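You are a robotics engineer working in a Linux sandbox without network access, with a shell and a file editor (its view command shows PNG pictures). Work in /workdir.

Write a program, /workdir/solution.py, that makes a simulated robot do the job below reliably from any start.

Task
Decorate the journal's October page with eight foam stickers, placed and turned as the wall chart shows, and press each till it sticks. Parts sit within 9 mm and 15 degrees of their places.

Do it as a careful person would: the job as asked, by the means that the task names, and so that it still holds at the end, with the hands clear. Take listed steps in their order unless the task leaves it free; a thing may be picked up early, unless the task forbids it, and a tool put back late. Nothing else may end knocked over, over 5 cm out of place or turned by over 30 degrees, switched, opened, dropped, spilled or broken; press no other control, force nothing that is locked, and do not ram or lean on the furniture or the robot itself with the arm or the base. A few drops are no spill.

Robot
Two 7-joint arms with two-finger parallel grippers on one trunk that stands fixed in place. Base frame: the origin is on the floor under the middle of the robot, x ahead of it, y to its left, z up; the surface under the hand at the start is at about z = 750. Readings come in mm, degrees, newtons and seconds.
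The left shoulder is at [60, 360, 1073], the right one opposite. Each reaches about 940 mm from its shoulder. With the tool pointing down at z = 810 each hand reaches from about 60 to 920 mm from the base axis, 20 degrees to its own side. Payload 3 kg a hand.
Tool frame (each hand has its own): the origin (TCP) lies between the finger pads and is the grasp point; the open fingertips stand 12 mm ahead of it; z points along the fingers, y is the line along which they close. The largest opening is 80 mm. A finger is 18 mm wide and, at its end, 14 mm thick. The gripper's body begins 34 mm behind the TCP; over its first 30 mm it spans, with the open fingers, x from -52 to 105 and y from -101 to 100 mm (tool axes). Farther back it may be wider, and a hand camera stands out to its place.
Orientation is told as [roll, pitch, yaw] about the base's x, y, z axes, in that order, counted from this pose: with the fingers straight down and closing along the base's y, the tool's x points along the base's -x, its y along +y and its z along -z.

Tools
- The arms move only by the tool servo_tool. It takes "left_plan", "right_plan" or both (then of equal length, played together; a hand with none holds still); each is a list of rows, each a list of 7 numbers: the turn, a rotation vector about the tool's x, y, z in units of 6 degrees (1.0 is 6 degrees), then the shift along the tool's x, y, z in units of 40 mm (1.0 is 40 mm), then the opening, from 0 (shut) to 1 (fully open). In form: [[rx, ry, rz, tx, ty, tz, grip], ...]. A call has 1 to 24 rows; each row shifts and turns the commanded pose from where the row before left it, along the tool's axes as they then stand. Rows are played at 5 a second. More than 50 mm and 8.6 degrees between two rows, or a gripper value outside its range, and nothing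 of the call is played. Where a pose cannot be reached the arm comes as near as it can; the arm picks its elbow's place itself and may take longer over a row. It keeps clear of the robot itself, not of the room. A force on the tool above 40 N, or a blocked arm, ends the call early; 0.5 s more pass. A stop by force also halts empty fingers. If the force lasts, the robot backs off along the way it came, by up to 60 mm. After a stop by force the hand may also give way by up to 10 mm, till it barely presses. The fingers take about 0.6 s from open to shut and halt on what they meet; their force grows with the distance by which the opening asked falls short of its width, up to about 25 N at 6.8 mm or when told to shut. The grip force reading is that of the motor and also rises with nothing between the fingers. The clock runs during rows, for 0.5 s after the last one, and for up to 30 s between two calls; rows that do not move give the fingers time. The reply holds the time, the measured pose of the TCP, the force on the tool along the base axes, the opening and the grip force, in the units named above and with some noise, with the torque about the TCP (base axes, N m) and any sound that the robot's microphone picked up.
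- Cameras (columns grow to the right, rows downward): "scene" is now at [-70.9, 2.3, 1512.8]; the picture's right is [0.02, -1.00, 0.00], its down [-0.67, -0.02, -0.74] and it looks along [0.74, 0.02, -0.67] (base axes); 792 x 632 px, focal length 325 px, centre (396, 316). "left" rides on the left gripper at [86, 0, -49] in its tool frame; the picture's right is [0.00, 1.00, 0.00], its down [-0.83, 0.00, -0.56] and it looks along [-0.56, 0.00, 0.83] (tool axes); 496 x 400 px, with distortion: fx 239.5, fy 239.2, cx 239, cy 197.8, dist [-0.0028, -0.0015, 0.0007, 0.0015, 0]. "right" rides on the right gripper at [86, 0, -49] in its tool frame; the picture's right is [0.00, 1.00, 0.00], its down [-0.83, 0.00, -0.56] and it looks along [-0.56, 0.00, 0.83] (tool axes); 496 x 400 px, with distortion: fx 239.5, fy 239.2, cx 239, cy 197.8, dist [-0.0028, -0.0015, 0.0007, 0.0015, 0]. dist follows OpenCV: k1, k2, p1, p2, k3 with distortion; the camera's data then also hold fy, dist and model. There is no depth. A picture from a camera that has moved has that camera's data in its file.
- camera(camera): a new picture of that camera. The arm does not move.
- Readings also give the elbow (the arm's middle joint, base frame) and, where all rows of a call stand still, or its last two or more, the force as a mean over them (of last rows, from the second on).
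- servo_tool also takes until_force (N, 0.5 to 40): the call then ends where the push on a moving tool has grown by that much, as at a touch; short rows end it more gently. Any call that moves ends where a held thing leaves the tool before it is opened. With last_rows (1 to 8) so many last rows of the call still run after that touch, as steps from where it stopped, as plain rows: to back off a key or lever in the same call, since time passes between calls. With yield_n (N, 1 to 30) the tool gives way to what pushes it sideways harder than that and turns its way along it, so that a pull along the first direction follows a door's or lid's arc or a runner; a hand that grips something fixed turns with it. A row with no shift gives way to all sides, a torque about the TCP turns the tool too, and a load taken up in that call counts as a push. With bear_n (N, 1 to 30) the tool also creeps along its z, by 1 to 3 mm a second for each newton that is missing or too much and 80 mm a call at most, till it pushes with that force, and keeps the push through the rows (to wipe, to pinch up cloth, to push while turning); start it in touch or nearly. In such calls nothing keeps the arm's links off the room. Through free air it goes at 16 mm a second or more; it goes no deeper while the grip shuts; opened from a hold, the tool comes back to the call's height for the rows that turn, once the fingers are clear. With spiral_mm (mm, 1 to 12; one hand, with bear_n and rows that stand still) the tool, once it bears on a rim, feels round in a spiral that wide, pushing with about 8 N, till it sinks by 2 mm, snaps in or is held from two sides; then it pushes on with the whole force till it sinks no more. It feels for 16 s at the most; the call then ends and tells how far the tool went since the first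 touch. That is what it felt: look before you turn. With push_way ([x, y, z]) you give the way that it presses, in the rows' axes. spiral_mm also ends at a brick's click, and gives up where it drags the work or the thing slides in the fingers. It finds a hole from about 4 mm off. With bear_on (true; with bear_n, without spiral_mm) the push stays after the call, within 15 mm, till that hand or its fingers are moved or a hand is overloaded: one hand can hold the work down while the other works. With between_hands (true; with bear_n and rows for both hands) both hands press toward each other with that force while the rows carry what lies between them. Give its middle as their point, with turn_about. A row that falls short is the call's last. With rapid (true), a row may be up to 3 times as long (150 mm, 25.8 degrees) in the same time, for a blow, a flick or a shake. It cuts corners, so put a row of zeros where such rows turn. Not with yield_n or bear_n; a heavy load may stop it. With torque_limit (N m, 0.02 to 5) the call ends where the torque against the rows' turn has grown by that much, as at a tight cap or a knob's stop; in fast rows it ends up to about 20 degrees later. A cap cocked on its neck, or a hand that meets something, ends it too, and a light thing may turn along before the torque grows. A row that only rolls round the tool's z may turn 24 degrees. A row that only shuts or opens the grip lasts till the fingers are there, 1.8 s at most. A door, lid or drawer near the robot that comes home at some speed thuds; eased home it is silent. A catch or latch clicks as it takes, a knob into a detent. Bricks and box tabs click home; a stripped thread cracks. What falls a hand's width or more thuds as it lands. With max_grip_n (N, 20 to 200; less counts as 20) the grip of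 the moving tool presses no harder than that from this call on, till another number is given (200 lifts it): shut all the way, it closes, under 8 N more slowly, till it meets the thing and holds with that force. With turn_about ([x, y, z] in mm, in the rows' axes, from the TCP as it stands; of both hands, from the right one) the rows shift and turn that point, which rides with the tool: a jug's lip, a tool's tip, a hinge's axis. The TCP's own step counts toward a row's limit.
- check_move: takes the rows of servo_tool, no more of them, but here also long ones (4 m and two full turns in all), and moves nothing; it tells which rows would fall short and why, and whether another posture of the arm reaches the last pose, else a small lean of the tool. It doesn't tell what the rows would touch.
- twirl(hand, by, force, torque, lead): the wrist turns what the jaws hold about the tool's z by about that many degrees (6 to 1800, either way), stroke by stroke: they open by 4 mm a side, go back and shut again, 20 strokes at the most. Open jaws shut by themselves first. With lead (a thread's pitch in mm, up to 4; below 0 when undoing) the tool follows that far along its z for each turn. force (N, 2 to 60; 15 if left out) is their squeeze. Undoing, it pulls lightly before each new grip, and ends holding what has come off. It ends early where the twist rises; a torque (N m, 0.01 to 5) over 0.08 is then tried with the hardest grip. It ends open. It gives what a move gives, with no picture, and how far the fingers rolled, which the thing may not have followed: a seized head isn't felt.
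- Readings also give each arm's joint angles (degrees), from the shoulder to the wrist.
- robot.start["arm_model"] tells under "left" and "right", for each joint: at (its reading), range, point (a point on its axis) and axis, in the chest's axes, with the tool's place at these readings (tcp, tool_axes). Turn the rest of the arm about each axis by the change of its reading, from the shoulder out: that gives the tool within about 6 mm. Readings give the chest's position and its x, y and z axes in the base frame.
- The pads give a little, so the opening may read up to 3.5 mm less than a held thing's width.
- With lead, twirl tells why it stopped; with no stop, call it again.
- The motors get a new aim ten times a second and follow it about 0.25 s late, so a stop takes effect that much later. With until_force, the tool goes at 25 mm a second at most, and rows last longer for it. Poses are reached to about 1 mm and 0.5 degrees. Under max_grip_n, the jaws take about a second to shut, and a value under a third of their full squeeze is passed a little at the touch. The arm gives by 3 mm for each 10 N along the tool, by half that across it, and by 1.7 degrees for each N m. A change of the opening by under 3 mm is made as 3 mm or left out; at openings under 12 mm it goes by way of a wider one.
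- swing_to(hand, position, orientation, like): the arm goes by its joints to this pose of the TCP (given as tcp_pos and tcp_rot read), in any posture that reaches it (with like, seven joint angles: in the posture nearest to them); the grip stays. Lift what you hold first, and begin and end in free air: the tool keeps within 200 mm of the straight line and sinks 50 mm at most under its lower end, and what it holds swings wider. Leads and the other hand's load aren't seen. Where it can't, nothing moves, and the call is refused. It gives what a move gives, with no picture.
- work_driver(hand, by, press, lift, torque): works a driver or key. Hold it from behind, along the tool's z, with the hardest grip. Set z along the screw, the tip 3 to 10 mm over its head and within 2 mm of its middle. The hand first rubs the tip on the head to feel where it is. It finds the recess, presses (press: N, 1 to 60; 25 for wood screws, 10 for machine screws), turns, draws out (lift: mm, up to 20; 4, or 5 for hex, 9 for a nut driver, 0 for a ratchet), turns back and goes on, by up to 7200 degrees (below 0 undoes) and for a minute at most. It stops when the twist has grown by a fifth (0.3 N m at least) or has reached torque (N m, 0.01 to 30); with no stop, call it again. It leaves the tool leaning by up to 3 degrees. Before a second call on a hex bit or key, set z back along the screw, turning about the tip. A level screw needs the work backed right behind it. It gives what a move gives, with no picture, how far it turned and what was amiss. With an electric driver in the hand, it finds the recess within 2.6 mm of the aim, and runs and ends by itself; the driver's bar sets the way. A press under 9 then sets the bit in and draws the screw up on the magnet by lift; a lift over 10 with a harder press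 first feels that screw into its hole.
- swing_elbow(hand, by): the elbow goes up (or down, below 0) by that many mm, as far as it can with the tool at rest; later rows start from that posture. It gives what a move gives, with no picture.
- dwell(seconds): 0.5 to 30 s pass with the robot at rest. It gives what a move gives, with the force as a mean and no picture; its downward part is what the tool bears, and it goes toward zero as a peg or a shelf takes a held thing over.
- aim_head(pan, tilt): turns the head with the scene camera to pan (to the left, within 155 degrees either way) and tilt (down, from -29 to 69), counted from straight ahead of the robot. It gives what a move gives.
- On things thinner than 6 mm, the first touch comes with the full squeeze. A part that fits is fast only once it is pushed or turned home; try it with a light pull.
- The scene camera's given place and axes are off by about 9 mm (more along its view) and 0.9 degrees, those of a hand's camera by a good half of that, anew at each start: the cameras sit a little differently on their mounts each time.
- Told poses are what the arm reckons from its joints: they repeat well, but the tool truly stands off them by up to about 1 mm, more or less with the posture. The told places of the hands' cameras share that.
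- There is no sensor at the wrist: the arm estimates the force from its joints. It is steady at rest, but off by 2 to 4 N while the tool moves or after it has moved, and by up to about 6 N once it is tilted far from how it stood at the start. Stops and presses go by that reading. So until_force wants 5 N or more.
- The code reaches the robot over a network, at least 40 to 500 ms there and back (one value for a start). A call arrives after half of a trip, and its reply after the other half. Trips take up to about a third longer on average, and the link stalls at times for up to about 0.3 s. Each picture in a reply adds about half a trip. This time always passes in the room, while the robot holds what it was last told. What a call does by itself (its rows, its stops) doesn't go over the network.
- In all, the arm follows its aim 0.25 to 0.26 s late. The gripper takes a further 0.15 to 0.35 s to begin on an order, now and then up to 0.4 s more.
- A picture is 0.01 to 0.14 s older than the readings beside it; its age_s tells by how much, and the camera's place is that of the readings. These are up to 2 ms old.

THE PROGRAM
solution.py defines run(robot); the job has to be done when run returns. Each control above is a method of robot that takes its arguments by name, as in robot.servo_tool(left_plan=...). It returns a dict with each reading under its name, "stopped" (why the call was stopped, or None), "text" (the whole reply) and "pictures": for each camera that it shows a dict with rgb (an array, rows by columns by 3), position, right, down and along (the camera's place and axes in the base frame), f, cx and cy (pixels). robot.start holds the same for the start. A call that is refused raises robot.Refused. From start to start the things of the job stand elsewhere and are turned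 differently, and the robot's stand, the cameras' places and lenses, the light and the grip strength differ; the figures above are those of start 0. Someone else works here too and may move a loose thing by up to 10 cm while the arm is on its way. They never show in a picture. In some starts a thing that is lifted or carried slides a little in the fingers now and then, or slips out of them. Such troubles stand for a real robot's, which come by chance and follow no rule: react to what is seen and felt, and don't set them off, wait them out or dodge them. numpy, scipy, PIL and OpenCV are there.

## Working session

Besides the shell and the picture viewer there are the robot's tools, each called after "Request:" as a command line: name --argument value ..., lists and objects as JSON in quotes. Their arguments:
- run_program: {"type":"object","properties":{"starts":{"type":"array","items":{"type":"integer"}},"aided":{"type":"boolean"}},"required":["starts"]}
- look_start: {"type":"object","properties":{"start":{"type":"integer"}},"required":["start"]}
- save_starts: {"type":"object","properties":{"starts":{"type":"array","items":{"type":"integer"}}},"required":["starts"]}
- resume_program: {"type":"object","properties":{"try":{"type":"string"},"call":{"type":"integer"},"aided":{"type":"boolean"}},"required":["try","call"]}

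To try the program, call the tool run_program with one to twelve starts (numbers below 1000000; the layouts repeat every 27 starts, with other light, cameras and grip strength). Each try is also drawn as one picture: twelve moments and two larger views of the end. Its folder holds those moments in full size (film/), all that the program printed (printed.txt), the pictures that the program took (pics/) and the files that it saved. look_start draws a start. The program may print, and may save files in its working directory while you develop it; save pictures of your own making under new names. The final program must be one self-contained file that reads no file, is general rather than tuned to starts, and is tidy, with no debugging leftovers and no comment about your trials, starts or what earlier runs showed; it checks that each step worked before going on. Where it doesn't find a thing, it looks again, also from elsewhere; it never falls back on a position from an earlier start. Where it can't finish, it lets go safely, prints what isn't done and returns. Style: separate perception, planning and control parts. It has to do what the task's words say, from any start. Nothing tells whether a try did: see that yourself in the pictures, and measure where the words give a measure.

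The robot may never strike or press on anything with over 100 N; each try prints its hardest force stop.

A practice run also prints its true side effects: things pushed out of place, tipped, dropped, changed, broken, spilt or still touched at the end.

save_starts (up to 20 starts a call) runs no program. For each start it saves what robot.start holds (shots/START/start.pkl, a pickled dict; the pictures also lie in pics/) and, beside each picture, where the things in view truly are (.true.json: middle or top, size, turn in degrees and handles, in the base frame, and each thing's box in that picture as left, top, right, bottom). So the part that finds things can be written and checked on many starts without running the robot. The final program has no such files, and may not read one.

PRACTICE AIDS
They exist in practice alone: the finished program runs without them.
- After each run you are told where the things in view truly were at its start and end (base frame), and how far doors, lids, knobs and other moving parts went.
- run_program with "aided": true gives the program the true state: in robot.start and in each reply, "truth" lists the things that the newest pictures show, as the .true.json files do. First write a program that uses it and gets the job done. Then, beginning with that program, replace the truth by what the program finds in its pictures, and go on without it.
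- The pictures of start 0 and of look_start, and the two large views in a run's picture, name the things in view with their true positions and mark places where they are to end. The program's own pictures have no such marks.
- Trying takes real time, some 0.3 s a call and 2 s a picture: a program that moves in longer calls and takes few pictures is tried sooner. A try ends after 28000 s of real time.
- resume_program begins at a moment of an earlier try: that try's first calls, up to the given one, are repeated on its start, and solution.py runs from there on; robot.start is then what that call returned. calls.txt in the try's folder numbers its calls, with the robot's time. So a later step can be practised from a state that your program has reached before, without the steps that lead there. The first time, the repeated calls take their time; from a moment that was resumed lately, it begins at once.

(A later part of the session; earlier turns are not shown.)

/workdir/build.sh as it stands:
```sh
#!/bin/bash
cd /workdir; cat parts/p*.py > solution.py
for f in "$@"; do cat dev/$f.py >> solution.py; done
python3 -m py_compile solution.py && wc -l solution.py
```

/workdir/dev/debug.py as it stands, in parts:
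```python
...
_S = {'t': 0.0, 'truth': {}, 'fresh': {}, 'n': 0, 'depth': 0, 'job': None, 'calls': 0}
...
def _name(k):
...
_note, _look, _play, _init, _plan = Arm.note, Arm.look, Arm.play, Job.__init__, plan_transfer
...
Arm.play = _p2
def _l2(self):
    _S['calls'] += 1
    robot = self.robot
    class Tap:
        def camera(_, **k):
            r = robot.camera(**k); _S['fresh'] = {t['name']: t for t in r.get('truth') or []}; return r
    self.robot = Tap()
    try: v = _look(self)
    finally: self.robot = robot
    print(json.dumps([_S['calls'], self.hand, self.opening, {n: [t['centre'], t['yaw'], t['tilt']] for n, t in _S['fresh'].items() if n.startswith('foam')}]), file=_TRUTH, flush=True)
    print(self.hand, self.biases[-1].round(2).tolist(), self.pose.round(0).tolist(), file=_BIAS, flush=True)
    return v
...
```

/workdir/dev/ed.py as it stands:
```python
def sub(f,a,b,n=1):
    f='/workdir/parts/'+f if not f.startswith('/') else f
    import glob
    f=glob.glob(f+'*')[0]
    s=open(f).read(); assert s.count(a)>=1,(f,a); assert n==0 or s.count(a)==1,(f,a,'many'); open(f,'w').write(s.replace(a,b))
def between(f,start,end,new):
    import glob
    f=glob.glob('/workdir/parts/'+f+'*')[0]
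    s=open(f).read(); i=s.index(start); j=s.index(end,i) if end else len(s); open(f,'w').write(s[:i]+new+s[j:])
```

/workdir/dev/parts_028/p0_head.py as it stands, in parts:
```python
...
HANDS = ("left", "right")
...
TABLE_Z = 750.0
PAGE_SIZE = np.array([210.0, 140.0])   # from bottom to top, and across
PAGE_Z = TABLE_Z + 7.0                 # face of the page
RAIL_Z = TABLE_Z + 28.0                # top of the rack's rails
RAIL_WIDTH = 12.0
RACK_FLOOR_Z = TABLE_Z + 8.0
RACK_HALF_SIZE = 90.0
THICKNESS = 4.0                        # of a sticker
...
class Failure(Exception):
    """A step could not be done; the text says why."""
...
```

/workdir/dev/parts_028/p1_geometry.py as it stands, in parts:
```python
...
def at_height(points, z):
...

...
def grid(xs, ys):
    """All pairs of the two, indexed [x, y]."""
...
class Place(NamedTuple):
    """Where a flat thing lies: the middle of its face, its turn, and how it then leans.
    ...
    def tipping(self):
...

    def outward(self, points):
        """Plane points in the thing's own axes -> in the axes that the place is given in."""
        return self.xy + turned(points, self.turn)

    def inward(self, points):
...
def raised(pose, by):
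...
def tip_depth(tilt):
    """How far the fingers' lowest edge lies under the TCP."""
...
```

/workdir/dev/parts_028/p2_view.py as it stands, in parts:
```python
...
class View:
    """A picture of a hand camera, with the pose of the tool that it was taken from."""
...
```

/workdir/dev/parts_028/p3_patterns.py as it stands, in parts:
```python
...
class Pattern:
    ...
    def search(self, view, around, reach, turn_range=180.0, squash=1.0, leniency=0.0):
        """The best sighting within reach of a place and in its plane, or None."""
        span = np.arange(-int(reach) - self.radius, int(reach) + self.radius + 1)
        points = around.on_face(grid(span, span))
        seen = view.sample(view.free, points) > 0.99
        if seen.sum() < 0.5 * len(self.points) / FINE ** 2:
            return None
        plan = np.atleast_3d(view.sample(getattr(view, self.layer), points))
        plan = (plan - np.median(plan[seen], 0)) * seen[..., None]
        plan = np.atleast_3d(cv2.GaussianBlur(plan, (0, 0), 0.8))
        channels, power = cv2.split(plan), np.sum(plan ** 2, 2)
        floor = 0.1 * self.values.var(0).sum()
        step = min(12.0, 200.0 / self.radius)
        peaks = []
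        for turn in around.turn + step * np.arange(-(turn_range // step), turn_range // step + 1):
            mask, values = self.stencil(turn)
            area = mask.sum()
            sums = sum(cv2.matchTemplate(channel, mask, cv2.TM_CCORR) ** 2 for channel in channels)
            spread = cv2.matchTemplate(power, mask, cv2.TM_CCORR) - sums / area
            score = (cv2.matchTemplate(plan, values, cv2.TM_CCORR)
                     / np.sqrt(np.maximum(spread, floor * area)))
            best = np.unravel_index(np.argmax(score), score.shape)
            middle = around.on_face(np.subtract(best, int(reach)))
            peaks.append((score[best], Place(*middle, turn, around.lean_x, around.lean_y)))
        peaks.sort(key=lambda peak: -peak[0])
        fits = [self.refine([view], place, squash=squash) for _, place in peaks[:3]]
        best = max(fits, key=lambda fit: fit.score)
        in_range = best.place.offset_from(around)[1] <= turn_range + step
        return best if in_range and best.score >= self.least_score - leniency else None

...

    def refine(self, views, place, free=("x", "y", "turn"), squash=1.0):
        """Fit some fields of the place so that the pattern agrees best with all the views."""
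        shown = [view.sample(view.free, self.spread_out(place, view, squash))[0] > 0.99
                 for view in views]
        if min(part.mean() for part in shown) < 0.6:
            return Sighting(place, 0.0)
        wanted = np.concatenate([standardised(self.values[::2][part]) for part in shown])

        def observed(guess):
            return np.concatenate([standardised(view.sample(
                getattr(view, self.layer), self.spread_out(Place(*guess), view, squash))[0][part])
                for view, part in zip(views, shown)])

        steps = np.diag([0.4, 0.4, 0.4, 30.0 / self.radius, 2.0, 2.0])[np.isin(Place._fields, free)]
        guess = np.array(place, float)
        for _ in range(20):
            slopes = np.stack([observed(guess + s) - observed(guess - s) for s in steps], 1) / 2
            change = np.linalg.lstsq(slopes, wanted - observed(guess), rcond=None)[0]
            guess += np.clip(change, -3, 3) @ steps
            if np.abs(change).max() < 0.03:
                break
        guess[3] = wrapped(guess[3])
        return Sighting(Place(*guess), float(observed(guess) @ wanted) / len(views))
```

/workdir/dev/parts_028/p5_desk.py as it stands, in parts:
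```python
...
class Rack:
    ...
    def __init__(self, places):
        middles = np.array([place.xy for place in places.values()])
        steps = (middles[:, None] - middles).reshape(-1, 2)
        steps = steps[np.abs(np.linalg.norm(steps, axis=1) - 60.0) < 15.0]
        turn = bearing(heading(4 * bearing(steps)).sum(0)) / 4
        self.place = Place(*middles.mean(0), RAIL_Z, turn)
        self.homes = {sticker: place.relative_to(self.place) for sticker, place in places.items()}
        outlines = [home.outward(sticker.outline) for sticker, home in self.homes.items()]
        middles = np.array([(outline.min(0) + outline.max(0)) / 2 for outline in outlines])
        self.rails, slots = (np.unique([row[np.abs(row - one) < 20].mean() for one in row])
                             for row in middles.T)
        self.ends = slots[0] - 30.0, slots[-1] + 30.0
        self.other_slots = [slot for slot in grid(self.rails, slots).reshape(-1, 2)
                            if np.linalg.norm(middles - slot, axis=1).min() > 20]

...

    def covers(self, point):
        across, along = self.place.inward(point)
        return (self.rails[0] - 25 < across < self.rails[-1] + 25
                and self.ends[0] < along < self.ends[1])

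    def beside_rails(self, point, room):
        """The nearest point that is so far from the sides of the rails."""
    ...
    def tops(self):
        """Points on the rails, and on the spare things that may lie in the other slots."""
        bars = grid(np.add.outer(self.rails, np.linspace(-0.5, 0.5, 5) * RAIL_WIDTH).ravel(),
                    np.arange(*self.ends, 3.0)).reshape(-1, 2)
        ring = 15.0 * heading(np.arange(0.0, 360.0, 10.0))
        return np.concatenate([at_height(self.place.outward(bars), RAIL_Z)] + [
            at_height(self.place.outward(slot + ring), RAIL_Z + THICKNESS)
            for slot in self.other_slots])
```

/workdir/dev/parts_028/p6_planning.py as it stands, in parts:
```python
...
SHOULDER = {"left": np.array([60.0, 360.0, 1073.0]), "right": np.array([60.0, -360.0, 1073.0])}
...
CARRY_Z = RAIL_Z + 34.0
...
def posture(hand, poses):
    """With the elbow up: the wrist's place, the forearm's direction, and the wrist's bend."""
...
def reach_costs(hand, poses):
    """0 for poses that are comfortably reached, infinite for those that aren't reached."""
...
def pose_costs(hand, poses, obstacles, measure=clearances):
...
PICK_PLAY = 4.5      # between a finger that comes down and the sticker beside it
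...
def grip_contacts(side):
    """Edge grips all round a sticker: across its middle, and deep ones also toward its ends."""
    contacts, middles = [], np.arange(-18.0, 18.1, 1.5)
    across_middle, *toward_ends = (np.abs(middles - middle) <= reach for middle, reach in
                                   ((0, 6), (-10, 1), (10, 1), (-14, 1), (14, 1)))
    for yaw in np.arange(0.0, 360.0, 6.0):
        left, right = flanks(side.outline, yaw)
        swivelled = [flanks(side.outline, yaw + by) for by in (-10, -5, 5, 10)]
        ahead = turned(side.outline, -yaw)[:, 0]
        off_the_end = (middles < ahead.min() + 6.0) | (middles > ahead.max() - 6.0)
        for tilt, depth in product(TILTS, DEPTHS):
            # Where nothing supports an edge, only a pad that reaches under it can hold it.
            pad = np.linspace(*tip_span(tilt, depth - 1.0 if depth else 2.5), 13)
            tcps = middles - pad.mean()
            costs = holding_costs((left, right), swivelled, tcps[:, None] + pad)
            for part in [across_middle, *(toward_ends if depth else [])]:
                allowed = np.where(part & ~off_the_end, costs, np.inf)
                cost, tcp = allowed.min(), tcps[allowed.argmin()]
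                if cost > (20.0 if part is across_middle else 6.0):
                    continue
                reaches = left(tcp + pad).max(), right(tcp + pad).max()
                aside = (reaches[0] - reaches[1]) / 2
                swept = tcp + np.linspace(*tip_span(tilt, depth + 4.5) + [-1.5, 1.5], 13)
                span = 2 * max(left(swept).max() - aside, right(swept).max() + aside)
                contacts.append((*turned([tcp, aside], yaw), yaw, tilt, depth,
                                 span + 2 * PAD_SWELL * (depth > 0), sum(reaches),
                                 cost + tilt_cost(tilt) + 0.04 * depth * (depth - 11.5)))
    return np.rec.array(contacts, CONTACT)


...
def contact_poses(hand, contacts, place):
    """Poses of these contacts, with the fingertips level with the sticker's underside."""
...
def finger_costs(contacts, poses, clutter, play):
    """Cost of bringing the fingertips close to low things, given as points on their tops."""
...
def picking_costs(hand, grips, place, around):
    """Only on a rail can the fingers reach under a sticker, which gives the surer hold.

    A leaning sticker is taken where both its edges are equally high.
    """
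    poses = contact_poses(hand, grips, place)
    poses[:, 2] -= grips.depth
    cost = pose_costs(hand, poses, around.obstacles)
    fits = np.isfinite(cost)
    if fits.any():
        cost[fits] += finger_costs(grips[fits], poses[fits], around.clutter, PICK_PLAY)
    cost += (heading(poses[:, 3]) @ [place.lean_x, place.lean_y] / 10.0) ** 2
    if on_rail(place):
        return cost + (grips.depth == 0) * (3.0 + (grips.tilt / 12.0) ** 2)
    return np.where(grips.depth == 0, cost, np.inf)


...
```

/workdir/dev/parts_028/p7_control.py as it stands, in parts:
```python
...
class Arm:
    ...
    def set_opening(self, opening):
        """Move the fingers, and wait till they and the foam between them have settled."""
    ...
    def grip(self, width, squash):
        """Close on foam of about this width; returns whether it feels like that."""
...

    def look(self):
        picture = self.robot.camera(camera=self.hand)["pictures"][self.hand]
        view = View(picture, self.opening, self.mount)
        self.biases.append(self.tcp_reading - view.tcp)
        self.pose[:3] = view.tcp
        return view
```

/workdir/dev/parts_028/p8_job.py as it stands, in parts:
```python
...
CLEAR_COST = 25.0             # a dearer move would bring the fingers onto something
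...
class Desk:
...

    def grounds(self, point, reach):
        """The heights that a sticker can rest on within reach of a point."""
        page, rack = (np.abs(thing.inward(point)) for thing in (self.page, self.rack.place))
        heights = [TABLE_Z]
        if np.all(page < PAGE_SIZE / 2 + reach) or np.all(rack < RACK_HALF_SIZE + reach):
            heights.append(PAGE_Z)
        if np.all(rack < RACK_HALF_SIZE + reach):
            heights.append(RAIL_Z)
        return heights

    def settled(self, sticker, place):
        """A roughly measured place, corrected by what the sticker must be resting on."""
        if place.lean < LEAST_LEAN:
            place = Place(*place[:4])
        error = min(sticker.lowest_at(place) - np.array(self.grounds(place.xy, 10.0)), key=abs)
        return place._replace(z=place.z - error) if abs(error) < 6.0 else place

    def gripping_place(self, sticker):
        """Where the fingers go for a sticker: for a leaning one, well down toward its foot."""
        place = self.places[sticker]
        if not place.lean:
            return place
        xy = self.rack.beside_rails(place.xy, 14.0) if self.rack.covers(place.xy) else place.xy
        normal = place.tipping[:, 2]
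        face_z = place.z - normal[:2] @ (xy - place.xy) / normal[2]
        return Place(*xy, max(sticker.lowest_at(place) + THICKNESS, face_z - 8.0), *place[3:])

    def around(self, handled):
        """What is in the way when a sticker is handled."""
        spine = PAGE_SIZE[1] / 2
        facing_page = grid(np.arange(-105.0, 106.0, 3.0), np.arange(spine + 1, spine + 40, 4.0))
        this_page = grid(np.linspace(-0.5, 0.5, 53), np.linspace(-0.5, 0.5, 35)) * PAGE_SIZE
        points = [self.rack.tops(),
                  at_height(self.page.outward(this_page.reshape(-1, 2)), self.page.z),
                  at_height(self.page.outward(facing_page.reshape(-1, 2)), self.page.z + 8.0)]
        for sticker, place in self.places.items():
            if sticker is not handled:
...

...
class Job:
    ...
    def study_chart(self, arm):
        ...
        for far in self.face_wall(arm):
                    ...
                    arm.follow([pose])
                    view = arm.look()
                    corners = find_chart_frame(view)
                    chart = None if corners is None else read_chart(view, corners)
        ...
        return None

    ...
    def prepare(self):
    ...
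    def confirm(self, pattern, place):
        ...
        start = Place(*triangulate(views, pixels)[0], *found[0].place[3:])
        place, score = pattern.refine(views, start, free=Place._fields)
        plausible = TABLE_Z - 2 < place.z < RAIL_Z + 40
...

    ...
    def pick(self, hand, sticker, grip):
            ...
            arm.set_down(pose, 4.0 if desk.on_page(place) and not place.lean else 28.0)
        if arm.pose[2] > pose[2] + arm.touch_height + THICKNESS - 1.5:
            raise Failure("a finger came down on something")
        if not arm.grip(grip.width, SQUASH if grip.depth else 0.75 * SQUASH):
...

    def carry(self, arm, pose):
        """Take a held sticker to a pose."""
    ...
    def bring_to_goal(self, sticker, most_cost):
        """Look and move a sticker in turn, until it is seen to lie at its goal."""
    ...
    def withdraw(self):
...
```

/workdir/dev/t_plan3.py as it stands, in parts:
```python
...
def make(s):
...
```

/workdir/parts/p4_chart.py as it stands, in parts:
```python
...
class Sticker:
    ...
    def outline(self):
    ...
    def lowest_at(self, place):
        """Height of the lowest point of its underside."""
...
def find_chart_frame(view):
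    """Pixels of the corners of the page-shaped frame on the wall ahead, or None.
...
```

```bash
cd /workdir && (python3 dev/t_plan3.py 14 9 21 10 > /tmp/a.txt; cat /tmp/a.txt) && cat > /tmp/e.py <<'EOF'
exec(open('/workdir/dev/ed.py').read())
sub('p6','if cost > (20.0 if part is across_middle else 6.0):','if cost > (20.0 if part is across_middle else 12.0):')
EOF
python3 /tmp/e.py; python3 dev/t_plan3.py 14 9 21 10; python3 dev/t_l14.py 14 0 | head -10
```

```text
14 dy 100 rack 783,13 | icc L0/32/0:17 L96/0/0:0 | dot L66/0/5:4 | icl L54/0/5:0 L114/-25/0:5 | mar L0/20/2@-11:6 L0/-8/0:0 | stw L84/0/5:-0 | cua L108/0/2:1 | chs L132/-8/0:5 | cho R66/-25/8@-8:5 
 9 dy   0 rack 769,-78 | icc R60/-20/8@-7:5 L96/0/0:1 | dot L114/0/0:3 | icl R60/0/5:1 L114/-25/0:6 | mar R54/-20/8:15 R0/-8/0:0 | stw L84/-8/5:1 | cua R114/0/5:-0 L108/0/0:2 | chs R132/0/0:4 | cho R72/0/5:1 
21 dy  50 rack 755,-12 | icc R60/-20/8@-7:5 L96/0/0:1 | dot L66/0/5:3 L114/0/0:0 | icl L54/0/5:-0 L114/-25/0:6 | mar L102/-14/5:4 | stw L84/0/5:-0 | cua L108/0/2:1 | chs L132/0/0:4 | cho R72/0/5:2 
10 dy 100 rack 760,16 | icc L12/25/5@13:11 L96/0/0:0 | dot L72/0/5:3 L114/0/0:0 | icl L60/0/5:-0 L114/-25/0:5 | mar L0/-14/0:7 | stw L84/0/5:-0 | cua L108/0/2:1 | chs L132/0/0:4 | cho L72/-14/5:2 
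14 dy 100 rack 783,13 | icc L0/32/0:17 L96/0/0:0 | dot L66/0/5:4 | icl L54/0/5:0 L114/-25/0:5 | mar L0/20/2@-11:6 L0/-8/0:0 | stw L84/0/5:-0 | cua L108/0/2:1 | chs L132/-8/0:5 | cho R66/-25/8@-8:5 
 9 dy   0 rack 769,-78 | icc R60/-20/8@-7:5 L96/0/0:1 | dot L114/0/0:3 | icl R60/0/5:1 L114/-25/0:6 | mar R54/-20/8:15 R0/-8/0:0 | stw L84/-8/5:1 | cua R114/0/5:-0 L108/0/0:2 | chs R132/0/0:4 | cho R72/0/5:1 
21 dy  50 rack 755,-12 | icc R60/-20/8@-7:5 L96/0/0:1 | dot L66/0/5:3 L114/0/0:0 | icl L54/0/5:-0 L114/-25/0:6 | mar L102/-14/5:4 | stw L84/0/5:-0 | cua L108/0/2:1 | chs L132/0/0:4 | cho R72/0/5:2 
10 dy 100 rack 760,16 | icc L12/25/5@13:11 L96/0/0:0 | dot L72/0/5:3 L114/0/0:0 | icl L60/0/5:-0 L114/-25/0:5 | mar L0/-14/0:7 | stw L84/0/5:-0 | cua L108/0/2:1 | chs L132/0/0:4 | cho L72/-14/5:2 
Place(x=np.float64(853.8183633036667), y=np.float64(16.025838214620602), z=782.0, turn=-9.0, lean_x=0.0, lean_y=0.0) [-54.46   5.51  73.8 ] Place(x=np.float64(76.41973150816217), y=np.float64(-5.737142076591892), z=4.0, turn=np.float64(-10.467595346411855), lean_x=0.0, lean_y=0.0)
left x3.9 y0.6 yaw174 t32 d5.0 span45.3 w41.4 c2.5 reach 0.7 pose 0.9 fing 70.4
left x1.2 y0.8 yaw174 t32 d7.5 span45.0 w41.6 c2.6 reach 0.5 pose 0.9 fing 81.7
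left x-0.7 y0.2 yaw180 t32 d5.0 span46.2 w40.4 c3.0 reach 0.5 pose 0.5 fing 69.5
left x-6.9 y0.2 yaw180 t25 d7.5 span44.9 w40.3 c2.4 reach 1.3 pose 1.3 fing 89.5
left x-6.4 y0.3 yaw180 t32 d7.5 span45.6 w39.9 c3.2 reach 0.1 pose 0.5 fing 83.3
left x2.0 y0.3 yaw180 t32 d2.5 span46.4 w40.1 c3.3 reach 0.6 pose 0.6 fing 56.0
left x4.4 y1.1 yaw168 t32 d7.5 span44.3 w41.4 c1.8 reach 0.8 pose 2.1 fing 82.6
left x6.6 y0.3 yaw174 t32 d2.5 span45.2 w41.2 c3.1 reach 1.0 pose 1.0 fing 55.9
left x7.4 y0.5 yaw168 t32 d7.5 span44.4 w41.4 c2.1 reach 1.1 pose 2.0 fing 81.4
```

```bash
cd /workdir && cat > dev/t_l14b.py <<'EOF'
exec(open('/workdir/dev/t_plan3.py').read().split("if __name__")[0])
s,ki=int(sys.argv[1]),int(sys.argv[2])
J,d,c,yaw=make(s); D=J.desk; k=st[ki]; place=D.places[k]
g=grip_contacts(k.face); A=D.around(k)
for h in HANDS:
    P=contact_poses(h,g,place); P[:,2]-=g.depth
    r=reach_costs(h,P); pc=pose_costs(h,P,A.obstacles); f=finger_costs(g,P,A.clutter,PICK_PLAY)
    tot=g.cost+pc+f; o=[i for i in np.argsort(tot) if g.depth[i]>0][:6]
    for i in o: print(h,'x%.1f y%.1f yaw%.0f t%.0f d%.1f span%.1f w%.1f c%.1f'%tuple(g[i]),'reach %.1f pose %.1f fing %.1f'%(r[i],pc[i],f[i]))
print(k.outline.min(0),k.outline.max(0))
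m=(np.abs(g.yaw-189)<=4)&(g.tilt>=32)&(g.depth==2.5)
P=contact_poses('left',g,place); P[:,2]-=g.depth
for i in np.nonzero(m)[0]: print('x%.1f y%.1f yaw%.0f t%.0f d%.1f span%.1f w%.1f c%.1f'%tuple(g[i]),reach_costs('left',P[[i]]),finger_costs(g[[i]],P[[i]],A.clutter,PICK_PLAY), posture('left',P[[i]])[2], np.linalg.norm(posture('left',P[[i]])[0]-SHOULDER['left']))
EOF
python3 dev/t_l14b.py 14 0
```

```text
left x9.7 y-0.4 yaw192 t40 d2.5 span46.7 w42.8 c9.3 reach 1.0 pose 3.3 fing 4.7
left x12.2 y0.1 yaw192 t40 d5.0 span46.7 w42.8 c10.5 reach 1.4 pose 5.7 fing 3.8
left x9.3 y-0.4 yaw192 t40 d5.0 span46.3 w43.1 c7.1 reach 1.1 pose 5.3 fing 38.2
left x9.5 y-0.5 yaw186 t40 d2.5 span45.7 w42.5 c8.7 reach 0.6 pose 2.9 fing 40.3
left x11.8 y0.2 yaw192 t40 d7.5 span46.4 w43.1 c7.5 reach 1.5 pose 8.7 fing 38.5
left x12.1 y-0.2 yaw186 t40 d5.0 span45.7 w42.5 c9.5 reach 1.0 pose 5.2 fing 40.3
right x0.4 y-3.9 yaw228 t40 d2.5 span52.4 w49.0 c19.2 reach 1.2 pose 3.5 fing 2.9
right x1.1 y-3.0 yaw228 t40 d5.0 span52.3 w49.4 c8.7 reach 1.4 pose 5.7 fing 42.7
right x8.5 y-0.4 yaw198 t40 d2.5 span47.7 w43.4 c9.8 reach 1.9 pose 4.1 fing 49.2
right x0.8 y-3.4 yaw228 t40 d7.5 span52.4 w49.3 c4.3 reach 1.4 pose 8.7 fing 52.7
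right x-10.1 y0.5 yaw180 t40 d2.5 span42.6 w35.4 c9.3 reach 1.3 pose 3.6 fing 54.2
right x-2.6 y-0.3 yaw186 t40 d2.5 span47.3 w39.2 c9.5 reach 1.4 pose 3.7 fing 55.2
[-26.23 -21.43] [21.37 20.67]
x-0.9 y-0.2 yaw186 t32 d2.5 span48.1 w39.2 c8.4 [0.61] [56.48] [26.19] 701.699686270756
x11.1 y-0.3 yaw186 t32 d2.5 span45.7 w42.5 c7.4 [inf] [40.25] [30.64] 712.9805654875549
x-2.6 y-0.3 yaw186 t40 d2.5 span47.3 w39.2 c9.5 [0.] [55.21] [15.99] 690.9299261503883
x9.5 y-0.5 yaw186 t40 d2.5 span45.7 w42.5 c8.7 [0.64] [40.26] [18.75] 701.9916481399115
x6.8 y-0.7 yaw192 t32 d2.5 span46.4 w42.9 c16.8 [inf] [44.73] [32.85] 712.1861229921932
x11.3 y-0.1 yaw192 t32 d2.5 span46.6 w42.8 c7.9 [inf] [2.85] [35.1] 716.1610651983428
x-4.0 y-1.1 yaw192 t40 d2.5 span49.2 w39.2 c18.1 [0.04] [53.] [20.75] 693.0346545038313
x9.7 y-0.4 yaw192 t40 d2.5 span46.7 w42.8 c9.3 [1.03] [4.7] [23.73] 705.2377771063404
```

```bash
cd /workdir && cat > /tmp/e.py <<'EOF'
exec(open('/workdir/dev/ed.py').read())
sub('p6','(3.0 + (grips.tilt / 12.0) ** 2)','(3.0 + (grips.tilt / 9.0) ** 2)')
sub('p7','''    def look(self):
        picture = self.robot.camera(camera=self.hand)["pictures"][self.hand]
        view = View(picture, self.opening, self.mount)
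''','''    def look(self, frames=1):
        """A view from the hand's camera; several frames give one with less grain."""
        shots = [self.robot.camera(camera=self.hand)["pictures"][self.hand] for _ in range(frames)]
        picture = {**shots[-1], "rgb": np.mean([shot["rgb"] for shot in shots], 0)}
        view = View(picture, self.opening, self.mount)
''')
sub('p8','''                    view = arm.look()
                    corners = find_chart_frame(view)''','''                    view = arm.look(frames=4)
                    corners = find_chart_frame(view)''')
sub('/workdir/dev/debug.py','''def _l2(self):
    _S['calls'] += 1''','''def _l2(self, frames=1):
    _S['calls'] += frames''')
sub('/workdir/dev/debug.py','v = _look(self)','v = _look(self, frames)')
# rack floor
sub('p5','''        """Points on the rails, and on the spare things that may lie in the other slots."""
''','''        """Points on the floor, the rails, and the spare things that may lie in the other slots."""
        span = np.linspace(-RACK_HALF_SIZE, RACK_HALF_SIZE, 44)
        floor = self.middle + grid(span, span).reshape(-1, 2)
''')
sub('p5','''        return np.concatenate([at_height(self.place.outward(bars), RAIL_Z)] + [
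            at_height(self.place.outward(slot + ring), RAIL_Z + THICKNESS)
            for slot in self.other_slots])''','''        parts = [(floor, RACK_FLOOR_Z), (bars, RAIL_Z),
                 *((slot + ring, RAIL_Z + THICKNESS) for slot in self.other_slots)]
        return np.concatenate([at_height(self.place.outward(part), z) for part, z in parts])''')
sub('p5','''        self.other_slots =''','''        self.middle = np.array([self.rails[[0, -1]].mean(), np.mean(self.ends)])
        self.other_slots =''')
sub('p5','''    def covers(self, point):
        across, along = self.place.inward(point)
        return (self.rails[0] - 25 < across < self.rails[-1] + 25
                and self.ends[0] < along < self.ends[1])
''','''    def covers(self, point, margin=0.0):
        return np.all(np.abs(self.place.inward(point) - self.middle) < RACK_HALF_SIZE + margin)
''')
sub('p0','RACK_FLOOR_Z = TABLE_Z + 8.0\nRACK_HALF_SIZE = 90.0','RACK_FLOOR_Z = TABLE_Z + 7.5\nRACK_HALF_SIZE = 86.0')
between('p8','    def grounds(self','    def settled','''    def grounds(self, point, reach):
        """The heights that a sticker can rest on within reach of a point."""
        heights = [TABLE_Z]
        if self.rack.covers(point, reach):
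            heights += [RACK_FLOOR_Z, RAIL_Z]
        elif np.all(np.abs(self.page.inward(point)) < PAGE_SIZE / 2 + reach):
            heights += [PAGE_Z]
        return heights

''')
between('p8','    def gripping_place','    def around','''    def gripping_place(self, sticker):
        """Where the fingers go for a sticker: for a leaning one, well down toward its foot."""
        place = self.places[sticker]
        if not place.lean:
            return place
        xy = self.rack.beside_rails(place.xy, 14.0) if self.rack.covers(place.xy, 8.0) else place.xy
        face_z = place.face_height(xy)
        ground = max(z for z in self.grounds(xy, 12.0) if z < face_z - 3.0 or z == TABLE_Z)
        tips = max(sticker.lowest_at(place), face_z - 12.0, ground if ground < RAIL_Z else TABLE_Z)
        return Place(*xy, tips + THICKNESS, *place[3:])

''')
sub('p1','''    def outward(self, points):''','''    def face_height(self, point):
        normal = self.tipping[:, 2]
        return self.z - normal[:2] @ (point - self.xy) / normal[2]

    def outward(self, points):''')
sub('p8','''        if arm.pose[2] > pose[2] + arm.touch_height + THICKNESS - 1.5:
''','''        tips = arm.pose[2] - tip_depth(grip.tilt) - arm.touch_height
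        if tips > desk.places[sticker].face_height(place.xy) - 1.5:
''')
sub('p3','''        fits = [self.refine([view], place, squash=squash) for _, place in peaks[:3]]
''','''        free = ("x", "y", "turn", "lean_x", "lean_y") if around.lean else ("x", "y", "turn")
        fits = [self.refine([view], place, free, squash) for _, place in peaks[:3]]
''')
sub('p3','def refine(self, views, place, free=("x", "y", "turn"), squash=1.0):','def refine(self, views, place, free, squash=1.0):')
sub('p8','pattern.refine(views, start, free=Place._fields)','pattern.refine(views, start, Place._fields)')
EOF
python3 /tmp/e.py; cat > dev/e18.py <<'EOF'

def run(robot):
    global places_to_look
    job = Job(robot); job.prepare(); desk = job.desk; out = open('fin.txt', 'w')
    rng = np.random.default_rng(int(abs(robot.start['left_tcp_pos'][0]) * 10))
    places_to_look = lambda middle, old=places_to_look: old(middle)[:3]
    lay, state = Job.lay, {}
    def drop(self, arm, sticker, grip, end):
        Job.lay = lay
        for _ in range(30):
            xy = desk.rack.place.outward(desk.rack.middle + rng.uniform([-80, -75], [55, 75]))
            pose = np.r_[xy, CARRY_Z + rng.uniform(0, 25), arm.pose[3:]]
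            if np.linalg.norm(xy - arm.pose[:2]) > 12 and pose_costs(arm.hand, pose[None], desk.obstacles, travel_clearances)[0] < 3: break
        else: pose = raised(arm.pose, 15)
        self.carry(arm, pose); arm.set_opening(arm.asked_opening + 25); arm.look()
        state['t'] = _S['fresh'].get('foam %s sticker' % _name(sticker))
        raise Failure('dropped on purpose')
    for i in [0] + list(1 + rng.permutation(7)[:4]):
        k = job.stickers[i]; state.clear()
        if i: Job.lay = drop
        t0 = _S['t']
        for cost in (CLEAR_COST, np.inf):
            if k not in job.placed: job.bring_to_goal(k, cost)
        Job.lay = lay; t = state.get('t')
        print(_name(k)[:6], 't%.0f' % t0, t and (np.int32(desk.rack.place.inward(t['centre'][:2])).tolist(), round(t['centre'][2]), t['tilt']), 'OK' if k in job.placed else 'FAIL ' + job.troubles.get(k, ''), 'moves', job.moves[k], file=out, flush=True)
    job.withdraw()
EOF
./build.sh debug e18; python3 dev/t_plan3.py 14 9 10 0
```

```text
2229 solution.py
14 dy 100 rack 783,13 | icc L12/40/2@9:18 L96/0/0:0 | dot L66/0/5:4 | icl L54/0/5:0 L114/-25/0:5 | mar L0/20/2@-11:6 L0/-8/0:0 | stw L84/0/5:-0 | cua L108/0/2:1 | chs L132/-8/0:5 | cho R66/-25/8@-8:5 
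 9 dy   0 rack 769,-78 | icc R60/-20/8@-7:5 L96/0/0:1 | dot L114/0/0:3 | icl R60/0/5:1 L114/-25/0:6 | mar R54/-20/8:15 R0/-8/0:0 | stw L84/-8/5:1 | cua R114/0/5:-0 L108/0/0:2 | chs R132/0/0:4 | cho R72/0/5:1 
10 dy 100 rack 760,16 | icc L12/25/5@13:11 L96/0/0:0 | dot L72/0/5:3 L114/0/0:0 | icl L60/0/5:-0 L114/-25/0:5 | mar L0/-14/0:8 | stw L84/0/5:-0 | cua L108/0/2:1 | chs L132/0/0:4 | cho L72/-14/5:2 
 0 dy   0 rack 781,-86 | icc R66/-14/5@-11:4 L96/0/0:1 | dot L72/0/5:3 | icl R54/-8/5:1 L114/-25/0:6 | mar R0/25/2@-12:6 | stw L84/-14/5:1 | cua R114/0/5:-0 L108/0/0:2 | chs R132/0/0:4 | cho R72/0/5:1 
```

```bash
cd /workdir && sed -i 's/        if i: Job.lay = drop/        Job.lay = drop/' dev/e18.py && ./build.sh debug e18
```

```text
2229 solution.py
```

Request:
run_program --starts '[1121,1116,1117,1107,1128,1110,1112,1119,1123,1125,1131,1148]' --aided true

```text
start 1121: the program ran to its end; ended at 1911 s after 915 calls; force stops 1, the hardest at 40 N; side effects: highlighter pink tipped; gel pen tipped; fineliner black tipped; fineliner grey tipped; fineliner grey was pushed out of place; highlighter pink was pushed out of place; picture: runs/029_start1121/film.png
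truly, at the start (base frame, mm): foam ice cream sticker middle [851.0, 14.0, 780.0], turned -89.0 degrees; foam donut sticker middle [721.0, 67.0, 780.0], turned -89.0 degrees; foam ice lolly sticker middle [781.0, 68.0, 780.0], turned -89.0 degrees; foam macaron sticker middle [849.0, 69.0, 780.0], turned -89.0 degrees; foam cupcake sticker middle [724.0, -45.0, 780.0], turned -89.0 degrees; foam cheesecake sticker middle [783.0, 12.0, 780.0], turned -89.0 degrees; foam chocolate cake sticker middle [784.0, -44.0, 780.0], turned -89.0 degrees; foam strawberry sticker middle [723.0, 11.0, 780.0], turned -89.0 degrees; magenta gel pen cap middle [658.0, 203.0, 885.0], turned 67.0 degrees; pink highlighter cap middle [675.0, 235.0, 866.0], turned 77.0 degrees; black fineliner cap middle [669.0, 179.0, 879.0], turned 64.0 degrees; grey fineliner cap middle [704.0, 247.0, 879.0], turned 170.0 degrees; blue fineliner cap middle [693.0, 168.0, 879.0], turned 82.0 degrees; thermal printer design dial middle [629.0, -152.0, 807.0], turned to -0.0 degrees (shut -45.0, open 45.0); thermal printer power switch middle [625.0, -199.0, 805.0], slid to 0.0 (shut 0.0, open 10.0); mint highlighter cap middle [728.0, 225.0, 866.0], turned 119.0 degrees
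truly, at the end (base frame, mm): foam ice cream sticker middle [677.0, 368.0, 759.0], turned -79.0 degrees; foam donut sticker middle [759.0, -25.0, 762.0], turned -87.0 degrees; foam ice lolly sticker middle [762.0, 8.0, 762.0], turned -82.0 degrees; foam macaron sticker middle [849.0, 72.0, 780.0], turned -87.0 degrees; foam cupcake sticker middle [728.0, -47.0, 780.0], turned -87.0 degrees; foam cheesecake sticker middle [785.0, 12.0, 780.0], turned -87.0 degrees; foam chocolate cake sticker middle [822.0, -14.0, 762.0], turned 43.0 degrees; foam strawberry sticker middle [576.0, 382.0, 759.0], turned -90.0 degrees; macaron sticker middle [563.0, 579.0, 761.0], turned -91.0 degrees; sticker book cover middle [570.0, 595.0, 757.0], turned to -0.0 degrees (shut 0.0, open 175.0); ice cream sticker middle [617.0, 586.0, 758.0], turned -94.0 degrees; tracker page fold middle [606.0, 522.0, 758.0], turned to 0.9 degrees (shut 0.0, open 60.0); sticker book middle [570.0, 595.0, 753.0], turned -93.0 degrees; sticker pack middle [633.0, 609.0, 757.0], turned -94.0 degrees; donut sticker middle [606.0, 641.0, 759.0], turned -94.0 degrees; tracker page fold middle [606.0, 482.0, 763.0], turned to 1.8 degrees (shut 0.0, open 60.0)
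truly, parts that move: thermal printer design dial turns from -45 (shut) to 45 (open) degrees: -0 at the start, -0 to -0 on the way, -0 at the end; thermal printer power switch slides from 0 (shut) to 10 (open) mm: 0 at the start, 0 to 0 on the way, 0 at the end; print key slides from 0 (shut) to 2 (open) mm: -0 at the start, -0 to -0 on the way, -0 at the end; sticker sheet fold turns from 0 (shut) to 70 (open) degrees: 0 at the start, 0 to 0 on the way, 0 at the end; sticker pack end flap turns from 0 (shut) to 178 (open) degrees: -0 at the start, -0 to -0 on the way, -0 at the end; sticker book cover turns from 0 (shut) to 175 (open) degrees: -0 at the start, -0 to -0 on the way, -0 at the end; sticker sheet fold turns from 0 (shut) to 70 (open) degrees: 0 at the start, 0 to 0 on the way, 0 at the end; sticker sheet fold turns from 0 (shut) to 70 (open) degrees: -0 at the start, -0 to -0 on the way, -0 at the end

start 1116: the program ran to its end; ended at 872 s after 376 calls; force stops 0; side effects: none; picture: runs/029_start1116/film.png
truly, at the start (base frame, mm): foam ice cream sticker middle [833.0, -56.0, 780.0], turned -71.0 degrees; foam donut sticker middle [694.0, -44.0, 780.0], turned -71.0 degrees; foam ice lolly sticker middle [750.0, -25.0, 780.0], turned -71.0 degrees; foam macaron sticker middle [815.0, -3.0, 780.0], turned -71.0 degrees; foam cupcake sticker middle [729.0, -150.0, 780.0], turned -71.0 degrees; foam cheesecake sticker middle [768.0, -78.0, 780.0], turned -71.0 degrees; foam chocolate cake sticker middle [786.0, -131.0, 780.0], turned -71.0 degrees; foam strawberry sticker middle [712.0, -97.0, 780.0], turned -71.0 degrees; grey fineliner cap middle [704.0, 147.0, 879.0], turned 170.0 degrees; pink highlighter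 cap middle [675.0, 135.0, 866.0], turned 77.0 degrees; magenta gel pen cap middle [658.0, 103.0, 885.0], turned 67.0 degrees; thermal printer design dial middle [629.0, -252.0, 807.0], turned to -0.0 degrees (shut -45.0, open 45.0); print key middle [627.0, -280.0, 802.0], slid to -0.0 (shut 0.0, open 2.0); thermal printer power switch middle [625.0, -299.0, 805.0], slid to 0.0 (shut 0.0, open 10.0); mint highlighter cap middle [728.0, 125.0, 866.0], turned 119.0 degrees; black fineliner cap middle [669.0, 79.0, 879.0], turned 64.0 degrees
truly, at the end (base frame, mm): foam ice cream sticker middle [738.0, -76.0, 762.0], turned -142.0 degrees; foam donut sticker middle [687.0, 223.0, 759.0], turned -87.0 degrees; foam ice lolly sticker middle [725.0, 34.0, 752.0], turned -168.0 degrees; foam macaron sticker middle [816.0, -4.0, 780.0], turned -71.0 degrees; foam cupcake sticker middle [730.0, -150.0, 780.0], turned -71.0 degrees; foam cheesecake sticker middle [524.0, 231.0, 763.0], turned -89.0 degrees; foam chocolate cake sticker middle [529.0, 183.0, 759.0], turned -110.0 degrees; cupcake sticker middle [558.0, 548.0, 762.0], turned -94.0 degrees; donut sticker middle [606.0, 541.0, 759.0], turned -94.0 degrees; cheesecake sticker middle [557.0, 518.0, 762.0], turned -94.0 degrees; chocolate cake sticker middle [646.0, 540.0, 757.0], turned -94.0 degrees; washi tape roll middle [535.0, 618.0, 757.0], turned -20.0 degrees; sticker pack middle [633.0, 509.0, 757.0], turned -94.0 degrees; sticker book cover middle [570.0, 495.0, 757.0], turned to -0.0 degrees (shut 0.0, open 175.0); macaron sticker middle [562.0, 479.0, 761.0], turned -91.0 degrees; ice cream sticker middle [617.0, 486.0, 758.0], turned -94.0 degrees
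truly, parts that move: thermal printer design dial turns from -45 (shut) to 45 (open) degrees: -0 at the start, -0 to -0 on the way, -0 at the end; print key slides from 0 (shut) to 2 (open) mm: -0 at the start, -0 to -0 on the way, -0 at the end; thermal printer power switch slides from 0 (shut) to 10 (open) mm: 0 at the start, 0 to 0 on the way, 0 at the end; sticker sheet fold turns from 0 (shut) to 70 (open) degrees: 0 at the start, 0 to 0 on the way, 0 at the end; sticker pack end flap turns from 0 (shut) to 178 (open) degrees: -0 at the start, -0 to -0 on the way, -0 at the end; sticker sheet fold turns from 0 (shut) to 70 (open) degrees: 0 at the start, 0 to 0 on the way, 0 at the end; sticker sheet fold turns from 0 (shut) to 70 (open) degrees: -0 at the start, -0 to -0 on the way, -0 at the end; thermal printer lid turns from 0 (shut) to 105 (open) degrees: -0 at the start, -0 to -0 on the way, -0 at the end

start 1117: the program ran to its end; ended at 1071 s after 532 calls; force stops 0; side effects: none; picture: runs/029_start1117/film.png
truly, at the start (base frame, mm): foam ice cream sticker middle [828.0, 9.0, 780.0], turned -96.0 degrees; foam donut sticker middle [706.0, 79.0, 780.0], turned -96.0 degrees; foam ice lolly sticker middle [766.0, 72.0, 780.0], turned -96.0 degrees; foam macaron sticker middle [834.0, 65.0, 780.0], turned -96.0 degrees; foam cupcake sticker middle [695.0, -33.0, 780.0], turned -96.0 degrees; foam cheesecake sticker middle [760.0, 17.0, 780.0], turned -96.0 degrees; foam chocolate cake sticker middle [754.0, -39.0, 780.0], turned -96.0 degrees; foam strawberry sticker middle [701.0, 23.0, 780.0], turned -96.0 degrees; thermal printer power switch middle [625.0, -199.0, 805.0], slid to 0.0 (shut 0.0, open 10.0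); thermal printer design dial middle [629.0, -152.0, 807.0], turned to -0.0 degrees (shut -45.0, open 45.0); print key middle [627.0, -180.0, 802.0], slid to -0.0 (shut 0.0, open 2.0); magenta gel pen cap middle [658.0, 203.0, 885.0], turned 67.0 degrees; thermal printer lid middle [699.0, -180.0, 805.0], turned to -0.0 degrees (shut 0.0, open 105.0); thermal printer middle [642.0, -180.0, 778.0], turned -90.0 degrees; pink highlighter cap middle [675.0, 235.0, 866.0], turned 77.0 degrees; black fineliner cap middle [669.0, 179.0, 879.0], turned 64.0 degrees
truly, at the end (base frame, mm): foam ice cream sticker middle [513.0, 222.0, 752.0], turned -18.0 degrees; foam donut sticker middle [704.0, 81.0, 780.0], turned -97.0 degrees; foam ice lolly sticker middle [722.0, 3.0, 762.0], turned -145.0 degrees; foam macaron sticker middle [831.0, 66.0, 780.0], turned -97.0 degrees; foam cupcake sticker middle [527.0, 376.0, 759.0], turned -71.0 degrees; foam cheesecake sticker middle [524.0, 331.0, 759.0], turned -89.0 degrees; foam chocolate cake sticker middle [750.0, -36.0, 780.0], turned -96.0 degrees; foam strawberry sticker middle [576.0, 380.0, 759.0], turned -91.0 degrees; macaron sticker middle [562.0, 579.0, 761.0], turned -91.0 degrees; ice cream sticker middle [617.0, 586.0, 758.0], turned -94.0 degrees; sticker book cover middle [570.0, 595.0, 757.0], turned to -0.0 degrees (shut 0.0, open 175.0); tracker page fold middle [605.0, 522.0, 758.0], turned to 0.9 degrees (shut 0.0, open 60.0); sticker book middle [570.0, 595.0, 753.0], turned -94.0 degrees; sticker pack middle [633.0, 609.0, 757.0], turned -94.0 degrees; donut sticker middle [606.0, 641.0, 759.0], turned -94.0 degrees; tracker page fold middle [605.0, 482.0, 763.0], turned to 1.8 degrees (shut 0.0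, open 60.0)
truly, parts that move: thermal printer power switch slides from 0 (shut) to 10 (open) mm: 0 at the start, 0 to 0 on the way, 0 at the end; thermal printer design dial turns from -45 (shut) to 45 (open) degrees: -0 at the start, -0 to -0 on the way, -0 at the end; print key slides from 0 (shut) to 2 (open) mm: -0 at the start, -0 to -0 on the way, -0 at the end; thermal printer lid turns from 0 (shut) to 105 (open) degrees: -0 at the start, -0 to -0 on the way, -0 at the end; sticker sheet fold turns from 0 (shut) to 70 (open) degrees: 0 at the start, 0 to 0 on the way, 0 at the end; sticker sheet fold turns from 0 (shut) to 70 (open) degrees: 0 at the start, 0 to 0 on the way, 0 at the end; sticker pack end flap turns from 0 (shut) to 178 (open) degrees: -0 at the start, -0 to -0 on the way, -0 at the end; sticker book cover turns from 0 (shut) to 175 (open) degrees: -0 at the start, -0 to -0 on the way, -0 at the end

start 1107: the program ran to its end; ended at 986 s after 487 calls; force stops 0; side effects: none; picture: runs/029_start1107/film.png
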